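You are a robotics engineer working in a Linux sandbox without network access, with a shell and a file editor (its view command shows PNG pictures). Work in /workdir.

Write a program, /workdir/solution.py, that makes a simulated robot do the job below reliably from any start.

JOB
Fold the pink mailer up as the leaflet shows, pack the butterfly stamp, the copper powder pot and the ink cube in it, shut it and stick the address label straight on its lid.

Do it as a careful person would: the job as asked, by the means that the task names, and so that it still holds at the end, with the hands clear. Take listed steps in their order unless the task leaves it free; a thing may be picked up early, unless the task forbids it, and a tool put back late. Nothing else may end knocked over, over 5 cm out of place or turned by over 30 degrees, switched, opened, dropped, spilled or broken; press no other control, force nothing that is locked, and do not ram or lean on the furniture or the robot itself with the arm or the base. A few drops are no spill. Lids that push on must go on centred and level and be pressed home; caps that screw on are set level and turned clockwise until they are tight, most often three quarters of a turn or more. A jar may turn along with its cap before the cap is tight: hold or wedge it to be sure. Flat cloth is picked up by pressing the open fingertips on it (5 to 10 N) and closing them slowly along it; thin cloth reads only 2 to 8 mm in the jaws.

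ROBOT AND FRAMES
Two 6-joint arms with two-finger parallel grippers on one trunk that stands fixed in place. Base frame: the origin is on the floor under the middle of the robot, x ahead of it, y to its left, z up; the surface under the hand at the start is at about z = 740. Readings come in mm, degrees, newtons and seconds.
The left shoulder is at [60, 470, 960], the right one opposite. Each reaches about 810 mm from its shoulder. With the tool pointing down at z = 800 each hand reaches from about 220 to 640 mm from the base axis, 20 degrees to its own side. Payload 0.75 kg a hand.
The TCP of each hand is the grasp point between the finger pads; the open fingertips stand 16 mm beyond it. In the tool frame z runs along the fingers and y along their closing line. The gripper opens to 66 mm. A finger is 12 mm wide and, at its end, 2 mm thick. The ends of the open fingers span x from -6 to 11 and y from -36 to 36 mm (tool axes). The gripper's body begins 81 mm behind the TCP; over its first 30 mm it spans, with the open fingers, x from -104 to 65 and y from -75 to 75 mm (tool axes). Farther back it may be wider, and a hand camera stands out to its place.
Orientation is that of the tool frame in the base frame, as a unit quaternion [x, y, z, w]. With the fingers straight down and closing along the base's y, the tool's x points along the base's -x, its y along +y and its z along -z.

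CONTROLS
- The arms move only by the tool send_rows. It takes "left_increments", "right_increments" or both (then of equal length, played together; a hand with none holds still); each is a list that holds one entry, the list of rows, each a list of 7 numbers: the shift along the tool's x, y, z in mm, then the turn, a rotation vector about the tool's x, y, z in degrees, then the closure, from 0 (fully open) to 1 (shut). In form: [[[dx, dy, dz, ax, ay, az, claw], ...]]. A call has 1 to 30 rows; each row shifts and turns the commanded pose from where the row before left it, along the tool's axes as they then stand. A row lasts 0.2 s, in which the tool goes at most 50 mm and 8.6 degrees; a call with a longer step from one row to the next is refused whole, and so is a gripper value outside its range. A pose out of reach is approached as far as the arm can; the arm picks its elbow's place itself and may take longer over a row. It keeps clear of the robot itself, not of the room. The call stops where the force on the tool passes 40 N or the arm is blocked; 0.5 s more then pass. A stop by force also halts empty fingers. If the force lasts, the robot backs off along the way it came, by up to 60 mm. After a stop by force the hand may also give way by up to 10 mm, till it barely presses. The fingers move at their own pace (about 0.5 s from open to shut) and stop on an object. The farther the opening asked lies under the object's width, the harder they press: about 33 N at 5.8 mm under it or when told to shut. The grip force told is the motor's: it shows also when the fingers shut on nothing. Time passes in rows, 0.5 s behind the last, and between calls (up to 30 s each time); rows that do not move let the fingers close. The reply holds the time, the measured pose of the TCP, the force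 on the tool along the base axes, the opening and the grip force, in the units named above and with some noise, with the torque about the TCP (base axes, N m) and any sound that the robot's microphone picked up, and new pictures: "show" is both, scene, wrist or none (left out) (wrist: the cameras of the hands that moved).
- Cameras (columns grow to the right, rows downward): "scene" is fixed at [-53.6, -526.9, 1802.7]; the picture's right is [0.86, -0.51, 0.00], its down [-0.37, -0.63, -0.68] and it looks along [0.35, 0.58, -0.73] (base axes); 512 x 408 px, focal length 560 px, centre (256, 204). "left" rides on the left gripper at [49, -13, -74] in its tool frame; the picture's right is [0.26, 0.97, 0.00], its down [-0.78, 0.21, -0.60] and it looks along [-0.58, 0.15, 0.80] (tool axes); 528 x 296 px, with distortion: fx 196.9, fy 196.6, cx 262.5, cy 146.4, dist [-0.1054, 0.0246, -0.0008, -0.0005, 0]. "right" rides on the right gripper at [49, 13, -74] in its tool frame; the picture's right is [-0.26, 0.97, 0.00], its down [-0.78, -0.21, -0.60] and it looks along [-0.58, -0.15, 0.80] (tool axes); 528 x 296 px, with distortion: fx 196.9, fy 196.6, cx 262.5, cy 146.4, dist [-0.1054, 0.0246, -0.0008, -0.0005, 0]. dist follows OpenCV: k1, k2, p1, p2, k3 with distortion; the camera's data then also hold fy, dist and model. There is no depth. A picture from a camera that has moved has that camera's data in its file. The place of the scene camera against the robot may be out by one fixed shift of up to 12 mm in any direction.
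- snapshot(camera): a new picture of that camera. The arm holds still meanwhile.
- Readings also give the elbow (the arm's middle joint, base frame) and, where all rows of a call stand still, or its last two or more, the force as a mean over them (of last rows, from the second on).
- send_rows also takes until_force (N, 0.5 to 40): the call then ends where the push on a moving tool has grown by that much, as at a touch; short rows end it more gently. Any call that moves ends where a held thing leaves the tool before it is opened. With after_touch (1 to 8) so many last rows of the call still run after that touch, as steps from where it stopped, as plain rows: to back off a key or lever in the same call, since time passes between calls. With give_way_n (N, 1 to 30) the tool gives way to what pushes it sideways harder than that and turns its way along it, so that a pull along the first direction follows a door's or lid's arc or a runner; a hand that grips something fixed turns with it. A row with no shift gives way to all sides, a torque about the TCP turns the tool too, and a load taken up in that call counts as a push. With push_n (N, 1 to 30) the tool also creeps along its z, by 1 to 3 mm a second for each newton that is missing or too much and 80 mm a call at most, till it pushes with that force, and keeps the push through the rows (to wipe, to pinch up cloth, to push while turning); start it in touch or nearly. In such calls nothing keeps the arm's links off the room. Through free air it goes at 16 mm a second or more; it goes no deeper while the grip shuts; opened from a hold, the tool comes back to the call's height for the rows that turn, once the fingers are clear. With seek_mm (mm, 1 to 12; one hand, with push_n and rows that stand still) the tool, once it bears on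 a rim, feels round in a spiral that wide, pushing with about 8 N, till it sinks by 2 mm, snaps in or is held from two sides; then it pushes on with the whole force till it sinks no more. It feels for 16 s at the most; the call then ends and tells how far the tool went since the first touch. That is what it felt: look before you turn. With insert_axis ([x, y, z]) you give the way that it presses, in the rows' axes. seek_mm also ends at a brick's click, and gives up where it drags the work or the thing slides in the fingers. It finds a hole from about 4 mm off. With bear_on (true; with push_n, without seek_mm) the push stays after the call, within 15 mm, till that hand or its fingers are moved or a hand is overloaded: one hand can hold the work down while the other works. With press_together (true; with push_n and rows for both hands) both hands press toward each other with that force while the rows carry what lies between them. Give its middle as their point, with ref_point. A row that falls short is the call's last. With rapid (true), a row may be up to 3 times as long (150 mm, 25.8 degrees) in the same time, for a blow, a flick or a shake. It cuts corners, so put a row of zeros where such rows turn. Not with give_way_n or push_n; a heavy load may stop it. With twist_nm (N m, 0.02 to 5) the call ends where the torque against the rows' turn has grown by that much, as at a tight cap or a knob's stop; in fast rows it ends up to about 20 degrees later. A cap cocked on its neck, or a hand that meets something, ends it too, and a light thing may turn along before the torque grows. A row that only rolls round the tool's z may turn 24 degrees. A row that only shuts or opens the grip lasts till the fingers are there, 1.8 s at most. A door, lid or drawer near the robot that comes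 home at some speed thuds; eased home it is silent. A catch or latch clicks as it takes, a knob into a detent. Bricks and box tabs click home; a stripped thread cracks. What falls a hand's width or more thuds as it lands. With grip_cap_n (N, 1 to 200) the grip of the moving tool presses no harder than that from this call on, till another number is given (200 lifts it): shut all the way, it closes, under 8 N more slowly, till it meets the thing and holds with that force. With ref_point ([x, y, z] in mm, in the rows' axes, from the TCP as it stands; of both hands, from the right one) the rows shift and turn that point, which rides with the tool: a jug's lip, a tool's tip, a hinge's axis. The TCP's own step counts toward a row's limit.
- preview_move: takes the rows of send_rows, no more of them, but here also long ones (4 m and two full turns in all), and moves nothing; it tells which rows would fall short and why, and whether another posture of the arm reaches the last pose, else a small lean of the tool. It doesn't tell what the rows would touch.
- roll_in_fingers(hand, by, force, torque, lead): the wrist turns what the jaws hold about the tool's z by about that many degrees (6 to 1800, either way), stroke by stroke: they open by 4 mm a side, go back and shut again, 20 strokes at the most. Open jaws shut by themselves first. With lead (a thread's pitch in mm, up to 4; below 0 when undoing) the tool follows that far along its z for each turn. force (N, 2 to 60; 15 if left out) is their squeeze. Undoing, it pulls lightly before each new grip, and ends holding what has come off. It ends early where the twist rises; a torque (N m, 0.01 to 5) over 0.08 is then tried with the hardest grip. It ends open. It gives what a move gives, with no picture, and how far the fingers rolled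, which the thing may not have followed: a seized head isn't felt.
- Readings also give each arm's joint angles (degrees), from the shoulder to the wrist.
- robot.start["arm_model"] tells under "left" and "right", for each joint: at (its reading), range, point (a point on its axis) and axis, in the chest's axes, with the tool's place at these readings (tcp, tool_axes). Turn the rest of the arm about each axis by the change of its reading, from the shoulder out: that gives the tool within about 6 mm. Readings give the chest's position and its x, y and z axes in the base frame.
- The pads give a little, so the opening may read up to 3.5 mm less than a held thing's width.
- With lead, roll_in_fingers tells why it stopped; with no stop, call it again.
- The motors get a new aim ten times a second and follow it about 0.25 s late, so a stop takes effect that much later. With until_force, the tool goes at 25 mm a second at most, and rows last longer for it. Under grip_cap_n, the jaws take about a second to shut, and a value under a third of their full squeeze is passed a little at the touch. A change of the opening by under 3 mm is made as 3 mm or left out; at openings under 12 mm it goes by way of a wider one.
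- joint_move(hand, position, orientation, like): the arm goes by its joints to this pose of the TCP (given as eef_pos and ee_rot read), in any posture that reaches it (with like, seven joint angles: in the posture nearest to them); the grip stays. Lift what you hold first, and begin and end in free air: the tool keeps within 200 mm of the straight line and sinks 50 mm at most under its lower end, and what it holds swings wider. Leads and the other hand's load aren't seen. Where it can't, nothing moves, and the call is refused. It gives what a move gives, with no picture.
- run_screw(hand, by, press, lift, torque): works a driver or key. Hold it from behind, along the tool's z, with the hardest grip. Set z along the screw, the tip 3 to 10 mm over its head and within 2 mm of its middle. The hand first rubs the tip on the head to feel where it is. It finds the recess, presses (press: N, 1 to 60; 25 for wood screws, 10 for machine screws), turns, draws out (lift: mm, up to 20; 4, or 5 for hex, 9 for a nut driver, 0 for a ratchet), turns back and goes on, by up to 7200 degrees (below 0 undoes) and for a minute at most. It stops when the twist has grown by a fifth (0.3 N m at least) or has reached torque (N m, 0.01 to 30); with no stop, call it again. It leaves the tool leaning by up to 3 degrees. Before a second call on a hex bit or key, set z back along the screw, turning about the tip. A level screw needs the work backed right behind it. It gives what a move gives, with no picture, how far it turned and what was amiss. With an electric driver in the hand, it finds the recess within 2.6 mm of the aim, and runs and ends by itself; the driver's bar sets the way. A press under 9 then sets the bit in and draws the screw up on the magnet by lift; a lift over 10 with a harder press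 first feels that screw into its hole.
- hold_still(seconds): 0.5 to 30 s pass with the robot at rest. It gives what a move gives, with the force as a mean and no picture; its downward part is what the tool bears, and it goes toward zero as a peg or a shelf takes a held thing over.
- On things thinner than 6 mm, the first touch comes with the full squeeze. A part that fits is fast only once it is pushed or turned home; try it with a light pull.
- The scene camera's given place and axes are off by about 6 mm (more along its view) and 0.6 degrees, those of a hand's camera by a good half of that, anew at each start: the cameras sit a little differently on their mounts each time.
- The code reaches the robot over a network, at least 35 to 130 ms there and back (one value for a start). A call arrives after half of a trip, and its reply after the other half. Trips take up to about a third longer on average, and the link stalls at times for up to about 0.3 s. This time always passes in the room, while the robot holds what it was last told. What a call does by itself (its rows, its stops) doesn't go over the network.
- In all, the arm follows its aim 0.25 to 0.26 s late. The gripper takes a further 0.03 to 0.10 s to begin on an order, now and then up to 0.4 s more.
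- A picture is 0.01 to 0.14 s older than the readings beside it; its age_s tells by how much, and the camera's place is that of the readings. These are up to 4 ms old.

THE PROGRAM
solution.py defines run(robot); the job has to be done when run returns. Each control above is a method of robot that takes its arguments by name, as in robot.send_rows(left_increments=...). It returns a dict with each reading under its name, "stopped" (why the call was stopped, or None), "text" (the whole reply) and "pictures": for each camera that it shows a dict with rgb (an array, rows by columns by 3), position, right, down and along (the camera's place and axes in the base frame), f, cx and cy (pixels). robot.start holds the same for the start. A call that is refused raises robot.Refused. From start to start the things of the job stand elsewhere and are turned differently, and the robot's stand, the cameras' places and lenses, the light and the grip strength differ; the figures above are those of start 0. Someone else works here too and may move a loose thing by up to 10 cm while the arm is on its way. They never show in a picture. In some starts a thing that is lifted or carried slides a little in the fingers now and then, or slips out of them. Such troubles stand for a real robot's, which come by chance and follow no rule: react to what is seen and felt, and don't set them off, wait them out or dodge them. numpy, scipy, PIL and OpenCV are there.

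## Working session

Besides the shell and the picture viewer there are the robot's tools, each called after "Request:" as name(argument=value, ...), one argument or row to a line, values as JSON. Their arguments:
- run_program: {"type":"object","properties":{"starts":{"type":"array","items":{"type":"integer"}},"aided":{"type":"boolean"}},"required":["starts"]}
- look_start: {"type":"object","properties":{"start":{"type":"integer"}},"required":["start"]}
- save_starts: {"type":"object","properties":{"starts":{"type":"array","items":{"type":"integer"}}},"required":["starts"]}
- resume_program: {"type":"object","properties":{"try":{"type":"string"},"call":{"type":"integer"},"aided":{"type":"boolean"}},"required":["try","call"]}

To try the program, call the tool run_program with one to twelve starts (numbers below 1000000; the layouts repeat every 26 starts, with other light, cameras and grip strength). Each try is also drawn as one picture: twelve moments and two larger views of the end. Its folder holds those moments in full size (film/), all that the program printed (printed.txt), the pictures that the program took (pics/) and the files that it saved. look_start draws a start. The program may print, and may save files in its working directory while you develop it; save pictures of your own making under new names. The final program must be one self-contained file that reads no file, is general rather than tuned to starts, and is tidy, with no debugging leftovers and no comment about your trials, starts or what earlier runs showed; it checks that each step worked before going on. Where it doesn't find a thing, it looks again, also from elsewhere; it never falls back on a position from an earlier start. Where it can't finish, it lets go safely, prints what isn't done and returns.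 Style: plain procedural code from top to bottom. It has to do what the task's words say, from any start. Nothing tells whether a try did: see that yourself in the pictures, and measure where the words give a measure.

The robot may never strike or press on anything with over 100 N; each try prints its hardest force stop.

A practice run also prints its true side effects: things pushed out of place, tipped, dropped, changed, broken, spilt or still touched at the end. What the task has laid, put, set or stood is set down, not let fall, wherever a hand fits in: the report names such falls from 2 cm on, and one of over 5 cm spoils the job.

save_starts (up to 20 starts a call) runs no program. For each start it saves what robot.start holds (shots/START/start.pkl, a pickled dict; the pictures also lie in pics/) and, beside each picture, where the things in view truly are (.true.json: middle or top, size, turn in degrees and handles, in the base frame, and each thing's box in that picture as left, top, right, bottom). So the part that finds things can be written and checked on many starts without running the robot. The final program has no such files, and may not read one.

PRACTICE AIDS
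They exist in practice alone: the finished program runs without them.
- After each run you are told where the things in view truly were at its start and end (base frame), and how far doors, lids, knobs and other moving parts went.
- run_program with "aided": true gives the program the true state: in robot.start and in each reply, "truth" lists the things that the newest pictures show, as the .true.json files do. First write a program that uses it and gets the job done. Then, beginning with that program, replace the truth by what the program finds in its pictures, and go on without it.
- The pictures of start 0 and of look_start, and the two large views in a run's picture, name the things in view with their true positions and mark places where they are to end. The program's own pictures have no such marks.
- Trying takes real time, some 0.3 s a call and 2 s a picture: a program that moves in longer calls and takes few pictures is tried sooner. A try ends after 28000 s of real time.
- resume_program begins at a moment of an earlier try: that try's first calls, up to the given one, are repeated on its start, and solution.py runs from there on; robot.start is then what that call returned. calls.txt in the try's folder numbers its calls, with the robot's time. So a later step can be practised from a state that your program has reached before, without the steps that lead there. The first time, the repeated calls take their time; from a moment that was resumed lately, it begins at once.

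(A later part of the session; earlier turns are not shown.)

View /workdir/tmp/m.png

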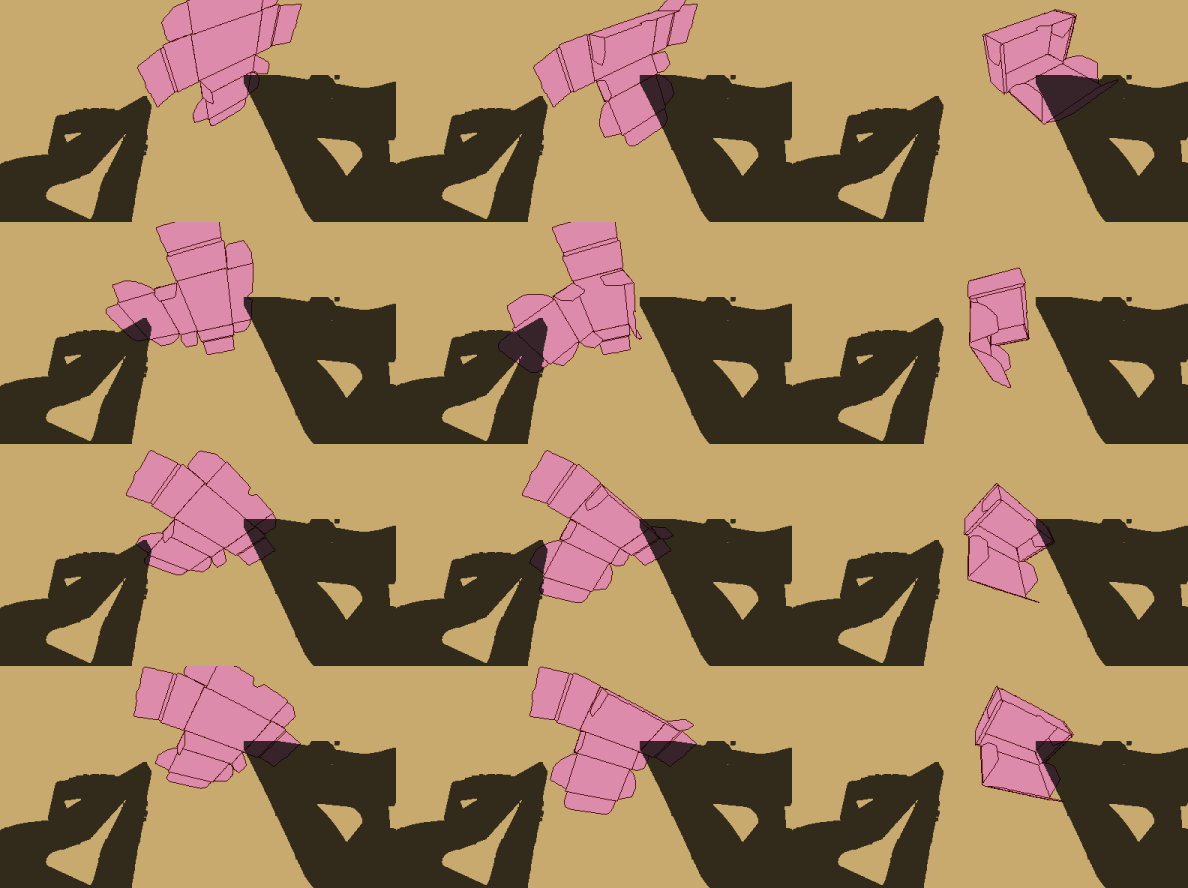

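```bash
cd /workdir && ls && cat mk.sh && cat src/a_motion.py
```

```text
__pycache__
b.sh
dev
mk.sh
pics
runs
shots
solution.py
src
start0
tmp
#!/bin/bash
# mk.sh [upto] [checkpoint] : dev build
cd /workdir; cat src/a_motion.py src/b_vision.py src/c_job.py src/dev.py > solution.py
[ -n "$1" ] && echo "UPTO = $1" >> solution.py
if [ -n "$2" ]; then echo "CK = '$(base64 -w0 $2)'" >> solution.py; python3 -c "import pickle,sys; d=pickle.load(open('$2','rb')); print('resume at call', d['n'])"; fi
python3 -m py_compile solution.py
"""Fold the pink mailer, pack the stamp, the pot and the ink cube, shut the lid and stick the label on.

The mailer's own frame has its origin in the middle of the base, u across the width and v toward the lid.
"""
import re

import cv2
import numpy as np
from scipy.optimize import least_squares
from scipy.spatial import cKDTree
from scipy.spatial.transform import Rotation

HANDS = ('left', 'right')
SIDE = {'left': -1, 'right': 1}
JOINTS = [0, 1, 3, 4, 5, 6]
STIFFNESS = np.array([137, 210, 315, 51, 106, 20]) * 1000.0  # N mm per radian
TABLE = 740.0
CARD = 2.8
TIP = np.array([4.0, 0.0, 16.0])  # between the fingertips, in the tool's frame
UP = np.array([0.0, 0.0, 1.0])
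LID = 54.5  # v of the upright lid
LABEL_U = 22.0  # u of the label's middle on the lid
STAMP, POT, CUBE, LABEL = 'butterfly stamp', 'copper powder pot', 'ink cube', 'address label'
# size, place in the tray (u, v), the hand's pitch, and the fingertips' height and lead over the thing's middle
ITEMS = {STAMP: dict(size=np.array([50.0, 40, 24]), goal=(31, 0), pitch=22, grip=7, ahead=0),
         POT: dict(size=np.array([44.0, 44, 36]), goal=(-31, 21), pitch=35, grip=14, ahead=7),
         CUBE: dict(size=np.array([36.0, 36, 21]), goal=(-28, -24), pitch=19, grip=7, ahead=8)}
FEEDER = [((0, 40, -38), (58, 53, 38)), ((0, -29, -2), (36, 17, 3))]  # boxes (middle, half size) in the label's frame
STAGES = ('left', 'right', 'back', 'front', 'right ear', 'left ear', 'left side', 'right side', 'tray')
S = {}  # all that is known of the robot, the mailer and the other things


class Failed(Exception):
    """A move or a step did not work."""


# ---------------------------------------------------------------- geometry and kinematics

def rotv(v):
    a = float(np.sqrt(v[0] * v[0] + v[1] * v[1] + v[2] * v[2]))
    if a < 1e-12:
        return np.eye(3)
    x, y, z = v[0] / a, v[1] / a, v[2] / a
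    c, s = np.cos(a), np.sin(a)
    k = 1 - c
    return np.array([[c + x * x * k, x * y * k - z * s, x * z * k + y * s],
                     [x * y * k + z * s, c + y * y * k, y * z * k - x * s],
                     [x * z * k - y * s, y * z * k + x * s, c + z * z * k]])


def logr(R):
    return Rotation.from_matrix(R).as_rotvec()


def Rz(angle):
    return rotv([0, 0, np.radians(angle)])


def sin(angle):
    return np.sin(np.radians(angle))


def cos(angle):
    return np.cos(np.radians(angle))


def wrap(angle):
    return (angle + 180) % 360 - 180


def heading(azimuth):
    return np.array([cos(azimuth), sin(azimuth), 0])


def square(M):
    U, _, V = np.linalg.svd(np.asarray(M, float))
    return U @ V


def other(h):
    return HANDS[1 - HANDS.index(h)]


def fk(arm, q):
    """Place and axes of the tool, and a point and the direction of each joint's axis."""
    R, t, points, axes = np.eye(3), np.zeros(3), [], []
    for i in range(6):
        p, a = R @ arm['point'][i] + t, R @ arm['axis'][i]
        points.append(p)
        axes.append(a)
        Q = rotv(a * (q[i] - arm['at'][i]))
        R, t = Q @ R, Q @ (t - p) + p
    return R @ arm['tcp'] + t, R @ arm['axes'], np.array(points), np.array(axes)


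def ik(arm, p, R, q):
    """Joint angles near q for a pose, and by how much they miss it."""
    q = np.array(q, float)
    for _ in range(60):
        p0, R0, points, axes = fk(arm, q)
        e = np.r_[p - p0, 200 * logr(R @ R0.T)]
        if np.linalg.norm(e) < 0.03:
            break
        J = np.vstack([np.cross(axes, p0 - points).T, 200 * axes.T])
        d = np.linalg.solve(J.T @ J + 10 * np.eye(6), J.T @ e)
        q = np.clip(q + d * min(1, 0.3 / np.abs(d).max()), arm['range'][:, 0], arm['range'][:, 1])
    return q, np.linalg.norm(e)


def tips_at(arm, p, q):
    """The joint angles q with the first three changed so that the fingertips are at p."""
    q = q.copy()
    for _ in range(5):
        tcp, R, points, axes = fk(arm, q)
        J = np.cross(axes[:3], tcp + R @ TIP - points[:3]).T
        q[:3] += np.linalg.solve(J.T @ J + 100 * np.eye(3), J.T @ (p - tcp - R @ TIP))
    return q


def posture(h, p, R):
    """Joint angles that put the fingertips at p, with the elbow up and the wrist bent down."""
    arm = S[h]
    d = p - 216 * R[:, 2] - arm['point'][1]
    seed = np.array([SIDE[h] * np.arctan2(d[1], d[0]), 0.4, 1.6, 0, 1.0, 0])
    _, R0, _, axes = fk(arm, seed)
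    seed[5] = logr(R0.T @ R)[2] * (axes[5] @ R0[:, 2])
    q, miss = ik(dict(arm, range=arm['range'] * [[1], [1], [1], [1], [1], [3]]), p - R @ TIP, R, seed)
    q[5] = np.radians(wrap(np.degrees(q[5])))
    if miss > 1 or q[2] < np.radians(20) or abs(q[5]) > np.radians(171):
        raise Failed('the %s hand cannot reach %s' % (h, np.round(p)))
    return q


def hand_axes(azimuth, tilt, roll=0.0):
    """Tool leaning by `tilt` from plumb with its tip toward `azimuth`; roll 0 has the camera below the fingers."""
    return Rz(azimuth) @ rotv([0, -np.radians(tilt), 0]) @ np.diag([-1.0, 1, -1]) @ Rz(roll)


def hand_balls(h, width):
    """The hand as balls (x, y, z, radius) in the tool's frame."""
    finger = ((4, 2, 11, 5), (3, 7, -10, 10), (2, 11, -38, 16), (0, 10, -65, 20))
    return np.array([(x, k * (width / 2 + y), z, r) for k in (-1, 1) for x, y, z, r in finger]
                    + [(0, -54, -102, 23), (0, 54, -102, 23), (0, -25, -104, 28), (0, 25, -104, 28),
                       (-78, 0, -112, 30), (-45, 0, -135, 25), (50, 13 * SIDE[h], -80, 16),
                       (30, 13 * SIDE[h], -100, 14), (0, 0, -140, 38), (0, 0, -190, 36)], float)


# ---------------------------------------------------------------- moving the soft arms

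def take(reply):
    """Note what a reply tells."""
    S['reply'] = reply
    S['clicked'] = S['clicked'] or 'click' in reply['text']
    for h in HANDS:
        arm = S[h]
        arm['read'] = np.array(reply[h + '_eef_pos']), Rotation.from_quat(reply[h + '_ee_rot']).as_matrix()
        arm['q'] = ik(arm, *arm['read'], np.radians(np.array(reply[h + '_joint angles'])[JOINTS]))[0]
        arm['width'] = reply[h + '_gripper_width']
    return reply


def setup(robot):
    S.clear()
    S.update(robot=robot, fold=dict.fromkeys(PANELS, 0.0), seen={}, clicked=False, carrying=False)
    S['label tilt'] = 45
    chest = np.array([0, 0, 960.0])
    for h in HANDS:
        model = robot.start['arm_model'][h]
        axis = np.array(model['axis'])[JOINTS]
        S[h] = dict(at=np.radians(np.array(model['at'])[JOINTS]), range=np.radians(np.array(model['range'])[JOINTS]),
                    point=np.array(model['point'])[JOINTS] + chest, axis=axis / np.linalg.norm(axis, axis=1)[:, None],
                    tcp=np.array(model['tcp']) + chest, axes=square(np.array(model['tool_axes']).T),
                    zero=np.zeros(6), mount=np.zeros(6), bias=np.zeros(6), way=np.zeros(6), press=0.0)
    take(robot.start)
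    for h in HANDS:
        S[h].update(cmd=S[h]['read'], aim=S[h]['q'].copy(), opening=min(66.0, S[h]['width']))


def where(h, point=TIP):
    """Where a point of the hand is, and the hand's axes."""
    p, R = fk(S[h], S[h]['q'] + S[h]['zero'])[:2]
    return p + R @ point, R


def aimed(h):
    """Where the fingertips were sent to, and the hand's axes."""
    p, R = fk(S[h], S[h]['aim'] + S[h]['zero'])[:2]
    return p + R @ TIP, R


def fingertip(R, width, finger):
    """The inner edge of the lower (1) or upper (-1) fingertip in the tool's frame."""
    return TIP - [0, finger * np.sign(R[2, 1]) * width / 2, 0]


def key(p, R, width=None, press=0.0, finger=0):
    """A pose with the opening and the downward force wanted there; p places the middle of the tips or one of them."""
    if finger:
        p = p - R @ (fingertip(R, width, finger) - TIP)
    return np.asarray(p, float), R, width, float(press)


def between(h, keys, step, turn):
    """One key for each row on the way from the hand's aim through the given keys."""
    way, marks = [aimed(h) + (S[h]['opening'], S[h]['press'])], [0.0]
    for p, R, width, press in keys:
        p0, R0, width0, press0 = way[-1]
        way.append((p, R, width0 if width is None else width, press))
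        marks.append(marks[-1] + max(np.linalg.norm(p - p0) / step, np.degrees(np.linalg.norm(logr(R0.T @ R))) / turn,
                                     abs(press - press0) / 2.5, 1e-6))
    times = list(np.linspace(0, marks[-1], int(np.ceil(marks[-1])) + 1)[1:])
    if len(times) > 2 and step > 8:
        times[-1:] = marks[-1] - np.array([0.45, 0.15, 0.04, 0])
    rows = []
    for t in times:
        i = int(np.clip(np.searchsorted(marks, t), 1, len(marks) - 1))
        a, b, f = way[i - 1], way[i], (t - marks[i - 1]) / (marks[i] - marks[i - 1])
        rows.append((a[0] + f * (b[0] - a[0]), a[1] @ rotv(f * logr(a[1].T @ b[1])),
                     a[2] + f * (b[2] - a[2]), a[3] + f * (b[3] - a[3])))
    return rows


def solve(h, keys):
    """Joint readings, opening and press for each of a run of close keys."""
    arm, path = S[h], []
    q = arm['aim'] + arm['zero']
    for p, R, width, press in keys:
        before = q[3]
        q, miss = ik(arm, p - R @ TIP, R, q)
        spin = q[3] - before - np.clip(q[3] - before, -0.15, 0.15)
        if abs(q[4]) < 0.2:  # the wrist is nearly straight: lean a little rather than spin the forearm
            q, miss = tips_at(arm, p, q + [0, 0, 0, -spin, q[4] * (np.cos(spin) - 1), spin]), 0
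        if miss > 1 or q[2] < np.radians(20):
            raise Failed('the %s hand cannot reach %s' % (h, np.round(p)))
        path.append((q - arm['zero'], width, press))
    return path


def wind_up(arm, q, press):
    """How far the joints must be led beyond q for the fingertips to press down with that force."""
    p, R, points, axes = fk(arm, q)
    return np.cross(axes, p + R @ TIP - points) @ (-press * UP) / STIFFNESS


def friction(arm, q):
    """How far each joint trails its command."""
    p, _, points, _ = fk(arm, q)
    reach = np.linalg.norm((points[4] - points[1])[:2]) + 0.3 * np.linalg.norm((p - points[1])[:2])
    return np.radians([0.19, 0.0015 * reach - 0.02, 0.43, 0.14, 0.24, 0.21])


def commands(h, path):
    """Commanded poses and closures along a path, with the joints' friction and the wanted press fed forward."""
    arm = S[h]
    goals, last = [], arm['aim'] + wind_up(arm, arm['aim'], arm['press'])
    for aim, width, press in path:
        q = aim + wind_up(arm, aim, press)
        arm['way'] = np.clip(arm['way'] + np.degrees(q - last) / 0.05, -1, 1)
        lead = arm['bias'] + arm['way'] * friction(arm, aim)
        claw = float(np.clip(1 - width / 66, 0, 1))
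        if not goals:
            goals.append(fk(arm, last + lead)[:2] + (claw,))
        goals.append(fk(arm, q + lead)[:2] + (claw,))
        arm.update(aim=aim.copy(), opening=width, press=press)
        last = q
    return goals


def rows_to(h, p, R, claw):
    """Rows that take the commanded pose to a goal."""
    p0, R0 = S[h]['cmd']
    turn = logr(R0.T @ R)
    n = int(max(1, np.ceil(np.linalg.norm(p - p0) / 49), np.ceil(np.degrees(np.linalg.norm(turn)) / 8.5)))
    S[h]['cmd'] = (p, R)
    return [np.r_[(R0 @ rotv(turn * i / n)).T @ (p - p0) / n, np.degrees(turn) / n, claw].tolist() for i in range(n)]


def learn(arm, share):
    """Take a share of what the joints fall short of their aim as their bias."""
    error = np.clip(arm['bias'] + share * (arm['aim'] - arm['q']), -0.04, 0.04) - arm['bias']
    arm.update(bias=arm['bias'] + error, aim=arm['aim'] - error)


def play(paths, free=False):
    """Send equally long paths of one or both hands. A move through free air teaches the joints' bias."""
    before = {h: S[h]['q'].copy() for h in paths}
    goals = {h: commands(h, path) for h, path in paths.items()}
    k, n = 0, max(len(g) for g in goals.values())
    while k < n:
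        rows, index = {h: [] for h in paths}, []
        while k < n and len(index) < 25:
            group = {h: rows_to(h, *goals[h][k]) for h in paths}
            m = max(len(g) for g in group.values())
            for h, g in group.items():
                rows[h] += g + [[0.0] * 6 + g[-1][6:]] * (m - len(g))
            index += [k] * m
            k += 1
        stopped = take(S['robot'].send_rows(**{h + '_increments': [r] for h, r in rows.items()}))['stopped']
        if stopped:
            row = re.search(r'row (\d+)', stopped)
            harmless = row and 'left the tool' in stopped and not S['carrying']
            for h in paths:
                S[h]['cmd'] = S[h]['read']
                if not harmless:
                    S[h].update(aim=S[h]['q'].copy(), way=np.zeros(6), press=0.0)
            if not harmless:
                raise Failed(stopped)
            k = index[int(row.group(1)) - 1]
    for h in paths:
        arm = S[h]
        if abs(arm['q'][3] - arm['aim'][3]) > 0.3:
            arm['aim'] = ik(arm, *fk(arm, arm['aim'])[:2], arm['q'])[0]
        if free:
            learn(arm, 0.8 * (np.abs(arm['way']) > 0.99) * ((arm['q'] - before[h]) * arm['way'] > np.radians(0.1)))


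def glide(h, keys, step=5.0, turn=5.0, free=False):
    """Move on straight lines through keys, by at most `step` mm and `turn` degrees a row."""
    play({h: solve(h, between(h, keys, step, turn))}, free)


def travel(h, goal):
    """Go through free air to a key, the tips on the straight line, the wrist turning by its joints."""
    arm = S[h]
    p, R, width, _ = goal
    q0, q1, p0 = arm['aim'] + arm['zero'], posture(h, p, R), aimed(h)[0]
    n = int(np.ceil(max(np.linalg.norm(p - p0) / 35, np.degrees(np.abs(q1 - q0).max()) / 7, 1)))
    path = []
    for t in np.r_[np.arange(1, n), n - 0.45, n - 0.15, n - 0.04, n] / n:
        q = q0 + t * (q1 - q0)
        line = tips_at(arm, p0 + t * (p - p0), q)
        q = line if np.abs(line - q).max() < 0.6 and line[2] > np.radians(20) else q
        path.append((q - arm['zero'], arm['opening'] if width is None else width, 0.0))
    play({h: path}, True)


def settle(h, goal):
    """Glide through free air to a key and make up for what the joints fall short."""
    glide(h, [goal], 15, 7, True)
    for _ in range(2):
        if np.linalg.norm(where(h)[0] - goal[0]) > 1.5:
            learn(S[h], 0.5)
            glide(h, [goal], 4, 2, True)


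def over(goal, height):
    """The key straight above another, at least at that height over the table."""
    return (np.r_[goal[0][:2], max(TABLE + height, goal[0][2])],) + goal[1:3] + (0.0,)


def rise(h, height=110.0):
    here = key(*aimed(h))
    if S[h]['press'] or here[0][2] < TABLE + height - 5:
        glide(h, [here, over(here, height)], 15, free=True)


def descend(h, goal, height=110.0):
    """Travel at a height to the place above a key and come down on it."""
    rise(h, height)
    travel(h, over(goal, height))
    settle(h, goal)


def grip(h, width, **options):
    S[h]['opening'] = width
    take(S['robot'].send_rows(**{h + '_increments': [[[0.0] * 6 + [1 - width / 66]] * 2]}, **options))


def let_go(h, width=26, back=60):
    """Open the fingers and draw them back along their length."""
    p, R = aimed(h)
    glide(h, [key(p, R)])
    grip(h, width)
    glide(h, [key(p - back * R[:, 2], R)], 15)
```

```bash
cd /workdir && cat src/b_vision.py && cat src/dev.py
```

```text
# ---------------------------------------------------------------- vision
HALF = [(0, 252.7), (54, 252.7), (62.2, 249.6), (68, 244.6), (71.6, 238.2), (73.1, 231), (73.2, 205.9), (78.2, 205.9),
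        (78.2, 198.9), (121.8, 183.7), (121.8, 150.1), (113.9, 136.4), (105.7, 124.9), (97.5, 116.4), (88, 109.7),
        (79, 106.7), (79, 105.3), (86, 105.3), (86, 103.3), (108.5, 101.5), (133.2, 87.2), (133.2, 58.6), (129.6, 54.4),
        (130, 53.2), (142.9, 53.2), (142.9, 49.5), (200.3, 46.2), (200.3, 9.2), (203.1, 7.2)]
HALF += [(x, -y) for x, y in HALF[:16:-1]] + [(11, -105.3), (9.5, -99.6), (5.5, -95.6), (0, -94.1)]


def edge_points(poly, step):
    P, N = [], []
    for a, b in zip(poly, poly[1:]):
        L = np.linalg.norm(b - a)
        n = max(1, int(L / step))
        P += [a + (b - a) * (i + 0.5) / n for i in range(n)]
        N += [[(a - b)[1] / L, (b - a)[0] / L]] * n
    return np.array(P), np.array(N)


BLANK = np.array(HALF + [(-x, y) for x, y in HALF[-2::-1]], float)
RIM, RIM_NORMAL = edge_points(BLANK, 0.5)
RIM_TREE = cKDTree(RIM)


def cam_pose(pic):
    return np.array(pic['position'], float), square(np.array([pic['right'], pic['down'], pic['along']]).T)


def project(pic, q):
    z = np.maximum(q[..., 2], 1e-3)
    x, y = q[..., 0] / z, q[..., 1] / z
    if 'dist' in pic:
        k1, k2, p1, p2, _ = pic['dist']
        r2 = np.minimum(x * x + y * y, 6)
        k = 1 + k1 * r2 + k2 * r2 * r2
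        x, y = x * k + 2 * p1 * x * y + p2 * (r2 + 2 * x * x), y * k + p1 * (r2 + 2 * y * y) + 2 * p2 * x * y
    return np.stack([pic['f'] * x + pic['cx'], pic.get('fy', pic['f']) * y + pic['cy']], -1)


def rays(pic, uv):
    uv = np.asarray(uv, float).reshape(-1, 2)
    x = xd = (uv[:, 0] - pic['cx']) / pic['f']
    y = yd = (uv[:, 1] - pic['cy']) / pic.get('fy', pic['f'])
    if 'dist' in pic:
        k1, k2, p1, p2, _ = pic['dist']
        for _ in range(20):
            r2 = x * x + y * y
            k = 1 + k1 * r2 + k2 * r2 * r2
            x, y = (xd - 2 * p1 * x * y - p2 * (r2 + 2 * x * x)) / k, (yd - p1 * (r2 + 2 * y * y) - 2 * p2 * x * y) / k
    return np.stack([x, y, np.ones_like(x)], -1)


def dark_mask(rgb):
    v = cv2.GaussianBlur(rgb.max(-1).astype(np.float32), (0, 0), 0.7)
    return cv2.morphologyEx((v < 0.42 * np.percentile(v, 85)).astype(np.uint8), cv2.MORPH_OPEN, np.ones((5, 5)))


def pink_mask(rgb):
    L = np.log(cv2.GaussianBlur(rgb.astype(np.float32), (0, 0), 0.7) + 6)
    k = L[..., 2] + 0.6 * L[..., 0] - 1.6 * L[..., 1]
    v = rgb.max(-1)
    lit = v > 0.42 * np.percentile(v, 85)
    level = np.median(k[lit & (k > np.percentile(k[lit], 97) - 0.15)])
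    return cv2.morphologyEx(((k > level - 0.2) & lit).astype(np.uint8), cv2.MORPH_OPEN, np.ones((3, 3)))


def pink_edge(rgb):
    f = rgb.astype(np.float32)
    lin = f[..., 2] + 0.45 * f[..., 0] - 1.45 * f[..., 1]
    m = pink_mask(rgb)
    dark = cv2.dilate(dark_mask(rgb), np.ones((9, 9)))
    core = cv2.erode(m, np.ones((5, 5))).astype(np.float32)
    near = cv2.dilate(m, np.ones((7, 7))) > 0
    rest = (~near & (dark == 0)).astype(np.float32)
    level = sum(cv2.GaussianBlur(lin * w, (0, 0), 4) / (cv2.GaussianBlur(w, (0, 0), 4) + 1e-6) for w in (core, rest)) / 2
    a = np.where(core > 0, 5, np.where(near, cv2.GaussianBlur(lin, (0, 0), 0.6) - level, -5)).astype(np.float32)
    big = (cv2.resize(a, None, fx=4, fy=4, interpolation=cv2.INTER_LINEAR) > 0).astype(np.uint8)
    lines = [c[:, 0] for c in cv2.findContours(big, cv2.RETR_EXTERNAL, cv2.CHAIN_APPROX_NONE)[0] if cv2.contourArea(c) > 1000]
    if not lines:
        return np.zeros((0, 2))
    uv = (np.vstack(lines)[::8] + 0.5) / 4
    i = uv.astype(int)
    H, W = m.shape
    return uv[(dark[i[:, 1], i[:, 0]] == 0) & (uv[:, 0] > 3) & (uv[:, 0] < W - 3) & (uv[:, 1] > 3) & (uv[:, 1] < H - 3)]


def view(h):
    """A new picture of a hand's camera with the arm's readings."""
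    pic = dict(S['robot'].snapshot(camera=h)['pictures'][h])
    c, C = cam_pose(pic)
    p, R = S[h]['read']
    pic.update(hand=h, q=S[h]['q'].copy(), seat=(R.T @ (c - p), R.T @ C))
    return pic


def camera(pic, zero=None, mount=None):
    arm = S[pic['hand']]
    zero = arm['zero'] if zero is None else zero
    mount = arm['mount'] if mount is None else mount
    p, R = fk(arm, pic['q'] + zero)[:2]
    return p + R @ (pic['seat'][0] + mount[:3]), R @ rotv(mount[3:]) @ pic['seat'][1]


def on_blank(pic, c, C, place):
    D = pic['rays'] @ C.T
    t = (TABLE + CARD - c[2]) / np.minimum(D[:, 2], -1e-2)
    P = (c + D * t[:, None] - [place[0], place[1], 0]) @ Rz(place[2])
    return P[:, :2], t * np.linalg.norm(pic['rays'], axis=1) / pic['f']


def fit_camera(pic, place):
    """Pose of the camera from the outline of the flat blank, and its information matrix."""
    c, C = camera(pic)
    x = np.zeros(6)
    W = np.diag([15.0 ** -2] * 3 + [0.08 ** -2] * 3)
    steps = np.diag([1e-2] * 3 + [1e-4] * 3)
    for scale in (14, 12, 10, 8, 6, 4, 3, 2, 2, 1.5, 1, 1, 1, 1):
        P, px = on_blank(pic, c + x[:3], rotv(x[3:]) @ C, place)
        d, j = RIM_TREE.query(P)
        r = ((P - RIM[j]) * RIM_NORMAL[j]).sum(1) / px
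        J = np.stack([((on_blank(pic, c + (x + e)[:3], rotv((x + e)[3:]) @ C, place)[0] - P) * RIM_NORMAL[j]).sum(1) / px / e.max()
                      for e in steps], 1)
        w = 1 / (1 + (d / px / scale) ** 2) ** 2 / scale ** 2 / 2
        H = J.T @ (J * w[:, None])
        x -= np.linalg.solve(H + W, J.T @ (w * r) + W @ x)
    return c + x[:3], rotv(x[3:]) @ C, H, int(np.sum(d / px < 1))


def calibrate(pics):
    """Joint zeros, camera mounts and the blank's place from pictures of the flat blank."""
    seen, place = [], S['place']
    for pic in pics:
        pic['rays'] = rays(pic, pink_edge(pic['rgb']))
        c, C, H, count = fit_camera(pic, place)
        noise = np.linalg.inv(H + 1e-6 * np.eye(6)) + np.diag([0.6 ** 2] * 3 + [0.003 ** 2] * 3)
        if count > 80:
            seen.append((pic, c, C, np.linalg.cholesky(np.linalg.inv(noise)).T))
    origin = np.array([place[0], place[1], 0])
    spread = np.r_[np.tile(np.r_[np.radians([1, 0.6, 0.6, 2.5, 2.5, 2.5]), [4] * 3, np.radians([0.3] * 3)], 2), 30, 30, 5]

    def misfit(x):
        x = x * spread
        out = []
        for pic, c, C, L in seen:
            k = 12 * HANDS.index(pic['hand'])
            c1, C1 = camera(pic, x[k:k + 6], x[k + 6:k + 12])
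            Y = Rz(x[26])
            out.append(L @ np.r_[c1 - (Y @ (c - origin) + origin + [x[24], x[25], 0]), logr(C1 @ (Y @ C).T)])
        return np.r_[np.concatenate(out), x / spread]

    fit = least_squares(misfit, np.zeros(27), loss='soft_l1', f_scale=2.0, diff_step=None)
    x = fit.x * spread
    for k, h in enumerate(HANDS):
        S[h]['zero'], S[h]['mount'] = x[12 * k:12 * k + 6], x[12 * k + 6:12 * k + 12]
        print(h, np.degrees(S[h]['zero']).round(2), S[h]['mount'][:3].round(1), np.degrees(S[h]['mount'][3:]).round(2))
    print('calibrated on', len(seen), 'of', len(pics), 'chi', np.sqrt(2 * fit.cost / len(fit.fun)).round(2))
    S['place'] = place + x[24:]
    return True


def make_panels():
    """Each panel: its parent, a point on its crease, the direction it lies in, and its outline on the flat blank."""
    def both(half):
        return half + [(-u, v) for u, v in half[::-1]]
    ear = [(84.8, 53.4), (129.6, 54.4), (133.2, 58.6), (133.2, 87.2), (108.5, 101.5), (84.8, 103.3)]
    panels = {
        'base': (None, (0, 51.5), (0, -1), both([(88.2, -51.5), (88.2, 51.5)])),
        'front': ('base', (0, -51.5), (0, -1), both([(84.8, -51.5), (86, -105.3), (11, -105.3), (9.5, -99.6), (5.5, -95.6), (1, -94.1)])),
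        'back': ('base', (0, 51.5), (0, 1), both([(84.8, 51.5), (86, 105.0)])),
        'lid': ('back', (0, 104.6), (0, 1), both([(78.6, 104.6), (78.2, 205.4)])),
        'tuck': ('lid', (0, 204.7), (0, 1), both([(73.2, 204.7), (73.1, 231), (71.6, 238.2), (68, 244.6), (62.2, 249.6), (54, 252.7)]))}
    for h, s in SIDE.items():
        for name, parent, crease, outline in (
                ('front ear', 'front', 84.8, [(u, -v) for u, v in ear]),
                ('back ear', 'back', 84.8, ear),
                ('outer', 'base', 88.2, [(88.2, -53.2), (142.2, -53.2), (142.2, 53.2), (88.2, 53.2)]),
                ('top', h + ' outer', 141.25, [(141.25, -49.5), (148.1, -49.2), (148.1, 49.2), (141.25, 49.5)]),
                ('inner', h + ' top', 148.1, [(148.1, -49.2), (200.3, -46.2), (200.3, -9.2), (203.1, -7.2), (203.1, 7.2),
                                              (200.3, 9.2), (200.3, 46.2), (148.1, 49.2)]),
                ('wing', 'lid', 76.8, [(76.8, 106.3), (88, 109.7), (97.5, 116.4), (105.7, 124.9), (113.9, 136.4), (121.8, 150.1),
                                       (121.8, 183.7), (76.8, 199.4)])):
            panels[h + ' ' + name] = (parent, (s * crease, 0), (s, 0), [(s * u, v) for u, v in outline])
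    return panels


PANELS = make_panels()
PANEL_EDGE = {name: np.pad(edge_points(np.array(panel[3] + panel[3][:1], float), 3)[0], ((0, 0), (0, 1))) for name, panel in PANELS.items()}


def panel_frames(fold, place):
    """For each panel the turn and shift that take its flat (u, v, 0) to the base frame."""
    frames = {None: (Rz(place[2]), np.array([place[0], place[1], TABLE + CARD / 2]))}
    for name, (parent, crease, out, _) in PANELS.items():
        R, t = frames[parent]
        Q = rotv(np.radians(fold.get(name, 0.0)) * np.array([out[1], -out[0], 0]))
        c = np.array([crease[0], crease[1], 0])
        frames[name] = R @ Q, t + R @ (c - Q @ c)
    del frames[None]
    return frames




# ================================================================ development hooks
import pickle, sys, os, time
np.set_printoptions(precision=1, suppress=True, linewidth=200)
CK, UPTO, USE = None, None, set()
NAMES = {'front wall': 'front', 'back wall': 'back', 'tuck flap': 'tuck', 'lid': 'lid'}
for _h in HANDS:
    NAMES.update({_h + ' outer wall': _h + ' outer', _h + ' wall top': _h + ' top', _h + ' inner wall': _h + ' inner', _h + ' lid wing': _h + ' wing',
                  _h + ' front ear': _h + ' front ear', _h + ' back ear': _h + ' back ear'})
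def short(n):
    for a, b in {'left ': 'L', 'right ': 'R', 'front ear': 'fe', 'back ear': 'be', 'front': 'F', 'back': 'B', 'outer': 'out', 'inner': 'in', 'base': 'T'}.items():
        n = n.replace(a, b)
    return n
def note(*a):
    if 'MOCK' not in globals():
        with open('notes.txt', 'a') as f:
            print('%4d' % S['robot'].n, *a, file=f)
def dump(name, rec):
    if 'MOCK' not in globals():
        with open(name, 'ab') as f:
            pickle.dump(rec, f)
def local(h, point=TIP):
    return ((where(h, point)[0] - at(0, 0, 0)) @ Rz(S['place'][2])).round(1)
def callers():
    f, names = sys._getframe(1), []
    while f:
        names.append('%s:%d' % (f.f_code.co_name, f.f_lineno) if f.f_back and f.f_back.f_code.co_name == 'counted' else f.f_code.co_name); f = f.f_back
    return '<'.join(n for n in names[:names.index('counted')] if n not in ('take', 'play', 'g', 'check', 'send_rows', '<dictcomp>')) if 'counted' in names else ''
class Counter:
    def __init__(s, robot, n=0):
        s.robot, s.n, s.start, s.Refused, s.truth = robot, n, robot.start, robot.Refused, {}
    def __getattr__(s, k):
        f = getattr(s.robot, k)
        def g(*a, **kw):
            s.n += 1
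            r = f(*a, **kw)
            if k == 'snapshot':
                s.truth = {t['name']: t for t in r.get('truth', [])}
            return r
        return g
_take = take
def take(reply):
    _take(reply)
    if 'cmd' in S['left'] and 'MOCK' not in globals():
        extra = [x for x in reply.get('text', '').split('\n') if not re.match(r'(left|right)[_ ]|t:|chest|truth|stops so far', x) and 'picture' not in x]
        if extra:
            note('TEXT', str(extra)[:200])
        rec = dict(n=S['robot'].n, t=reply['t'], by=callers())
        for h in HANDS:
            a = S[h]
            Y = Rz(S['place'][2]) if 'place' in S else np.eye(3)
            rec[h] = dict(q=a['q'].copy(), aim=a['aim'].copy(), press=a['press'], F=np.array(reply[h + '_wrist_force']) @ Y, w=a['width'],
                          off=(where(h)[0] - aimed(h)[0]) @ Y, tip=local(h) if 'place' in S else where(h)[0])
        dump('log.pkl', rec)
    return reply
_view = view
def view(h):
    pic = _view(h)
    pic['truth'], pic['n'] = S['robot'].truth, S['robot'].n
    pic['others'] = {k: (S[k]['q'].copy(), S[k]['width']) for k in HANDS}
    return pic
def gauge(p, yaw):
    """Truth frame -> calibrated frame."""
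    a, b = S.get('gauge', (np.zeros(3), np.zeros(3)))
    d = Rz(b[2] - a[2]) @ [p[0] - a[0], p[1] - a[1], 0]
    return np.array([b[0] + d[0], b[1] + d[1], p[2]]), yaw + b[2] - a[2]
def true_state(T):
    fold = {NAMES[n[12:]]: t['now'] for n, t in T.items() if n[12:] in NAMES and 'now' in t}
    t = T.get('pink mailer')
    if t is None:
        return None, fold
    yaws = [t['yaw']]
    for n, k in (('right outer wall', 90), ('left outer wall', -90), ('front wall', 180), ('back wall', 0)):
        w = T.get('pink mailer ' + n)
        if w:
            a = np.degrees(np.arctan2(w['axis'][1], w['axis'][0])) + k
            yaws.append(t['yaw'] + (a - t['yaw'] + 90) % 180 - 90)
    yaw = np.mean(yaws)
    fold['base'] = t['tilt']
    p, yaw = gauge(np.array(t['centre']) - 51.5 * (1 - cos(t['tilt'])) * heading(yaw + 90), yaw)
    return np.r_[p[:2], yaw], fold
def scene_truth():
    S['robot'].snapshot(camera='scene')
    return S['robot'].truth
def describe(place, fold):
    return '%s %s' % (np.round(place), ' '.join('%s=%.0f' % (short(n), a) for n, a in fold.items() if abs(a) > 1.5))
def packed_pic(pic):
    return dict({k: v for k, v in pic.items() if k not in ('rgb', 'rays')}, png=cv2.imencode('.png', pic['rgb'])[1])
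def context():
    return dict(n=S['robot'].n, by=callers(), arms={h: {k: v for k, v in S[h].items()} for h in HANDS}, gauge=S.get('gauge'), place=np.copy(S.get('place')), fold=dict(S['fold']), seen=dict(S['seen']))
REAL = {k: globals().get(k) for k in ('locate', 'spot', 'search', 'overview', 'calibrate')}
def locate(creases):
    if 'MOCK' in globals():
        return
    pics = [view(h) for h in HANDS]
    T = dict(pics[0]['truth'], **pics[1]['truth'])
    place, fold = true_state(T)
    if place is None or any(n not in fold for n in creases if len(creases) < 6):
        T = dict(scene_truth(), **T)
        place, fold = true_state(T)
    dump('data.pkl', dict(context(), kind='locate', creases=tuple(creases), pics=[packed_pic(p) for p in pics], T=T))
    moved = place - S['place'] if place is not None else None
    if place is not None:
        S['place'] = place
    S['fold'].update(fold)
    note(describe(S['place'], S['fold']), '| moved', moved, '|', callers().split('<')[-1])
def true_thing(T, name):
    t = T[name]
    return gauge(np.array(t['centre']) + [0, 0, t['size'][2] / 2], t['yaw'])
def spot(name, h):
    if 'MOCK' in globals():
        return True
    pic = view(h)
    dump('data.pkl', dict(context(), kind='spot', name=name, pics=[packed_pic(pic)], T=pic['truth']))
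    if name not in pic['truth']:
        return False
    before = S['seen'][name][0]
    S['seen'][name] = true_thing(pic['truth'], name)
    note('spot', name, S['seen'][name], 'tilt', pic['truth'][name]['tilt'], 'moved', S['seen'][name][0] - before, 'in box', (S['seen'][name][0] - at(0, 0)) @ Rz(S['place'][2]), wrap(S['seen'][name][1] - S['place'][2]))
    return True
def search(name):
    if 'MOCK' in globals():
        return True
    T = scene_truth()
    if name not in T:
        T = S['first']
    S['seen'][name] = true_thing(T, name)
    return True
def overview():
    if 'MOCK' in globals():
        T = {t['name']: t for t in S['robot'].start['truth']}
        S['seen'] = {n: true_thing(T, n) for n in list(ITEMS) + [LABEL]}
    else:
        r = S['robot'].snapshot(camera='scene')
        T = dict({t['name']: t for t in S['robot'].start['truth']}, **S['robot'].truth)
        pics = [view(h) for h in HANDS]
        for p in pics:
            T = dict(T, **p['truth'])
        dump('data.pkl', dict(context(), kind='overview', pics=[packed_pic(p) for p in [dict(r['pictures']['scene'])] + pics], T=T))
    S['first'] = T
    S.pop('gauge', None)
    S['place'] = true_state(T)[0]
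    return True
def calibrate(pics):
    if 'MOCK' in globals():
        return True
    dump('data.pkl', dict(context(), kind='survey', pics=[packed_pic(p) for p in pics], T=S['first']))
    true = S['place'].copy()
    ok = REAL['calibrate'](pics)
    S['gauge'] = true, S['place'].copy()
    note('gauge', S['place'] - true)
    return ok
_attempt = attempt
def run(robot):
    first, t0 = 0, time.time()
    if CK:
        import base64
        d = pickle.loads(base64.b64decode(CK))
        S.clear(); S.update(d['S']); first = d['k'] + 1
        S['robot'] = Counter(robot, d['n'])
    else:
        setup(Counter(robot))
    for k, (what, tries, act, *args) in list(enumerate(steps()))[first:]:
        count = [0]
        def counted(*a):
            count[0] += 1
            return act(*a)
        note('== %d %s' % (k, what))
        try:
            attempt(what, counted, *args, tries=tries)
        except Failed as e:
            print('FAILED step %d %s at call %d: %s' % (k, e, S['robot'].n, describe(S.get('place', 0), S['fold'])))
            return
        if count[0] > 1 + (act is turn_blank):
            print('step %d (%s) took %d tries' % (k, what, count[0]))
        if 'MOCK' not in globals():
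            keep = {a: v for a, v in S.items() if a not in ('robot', 'reply')}
            pickle.dump(dict(S=keep, k=k, n=S['robot'].n), open('ck_%02d.pkl' % k, 'wb'))
        if k == UPTO:
            break
    print('ended after step %d, call %d, %.0f s real' % (k, S['robot'].n, time.time() - t0))
```

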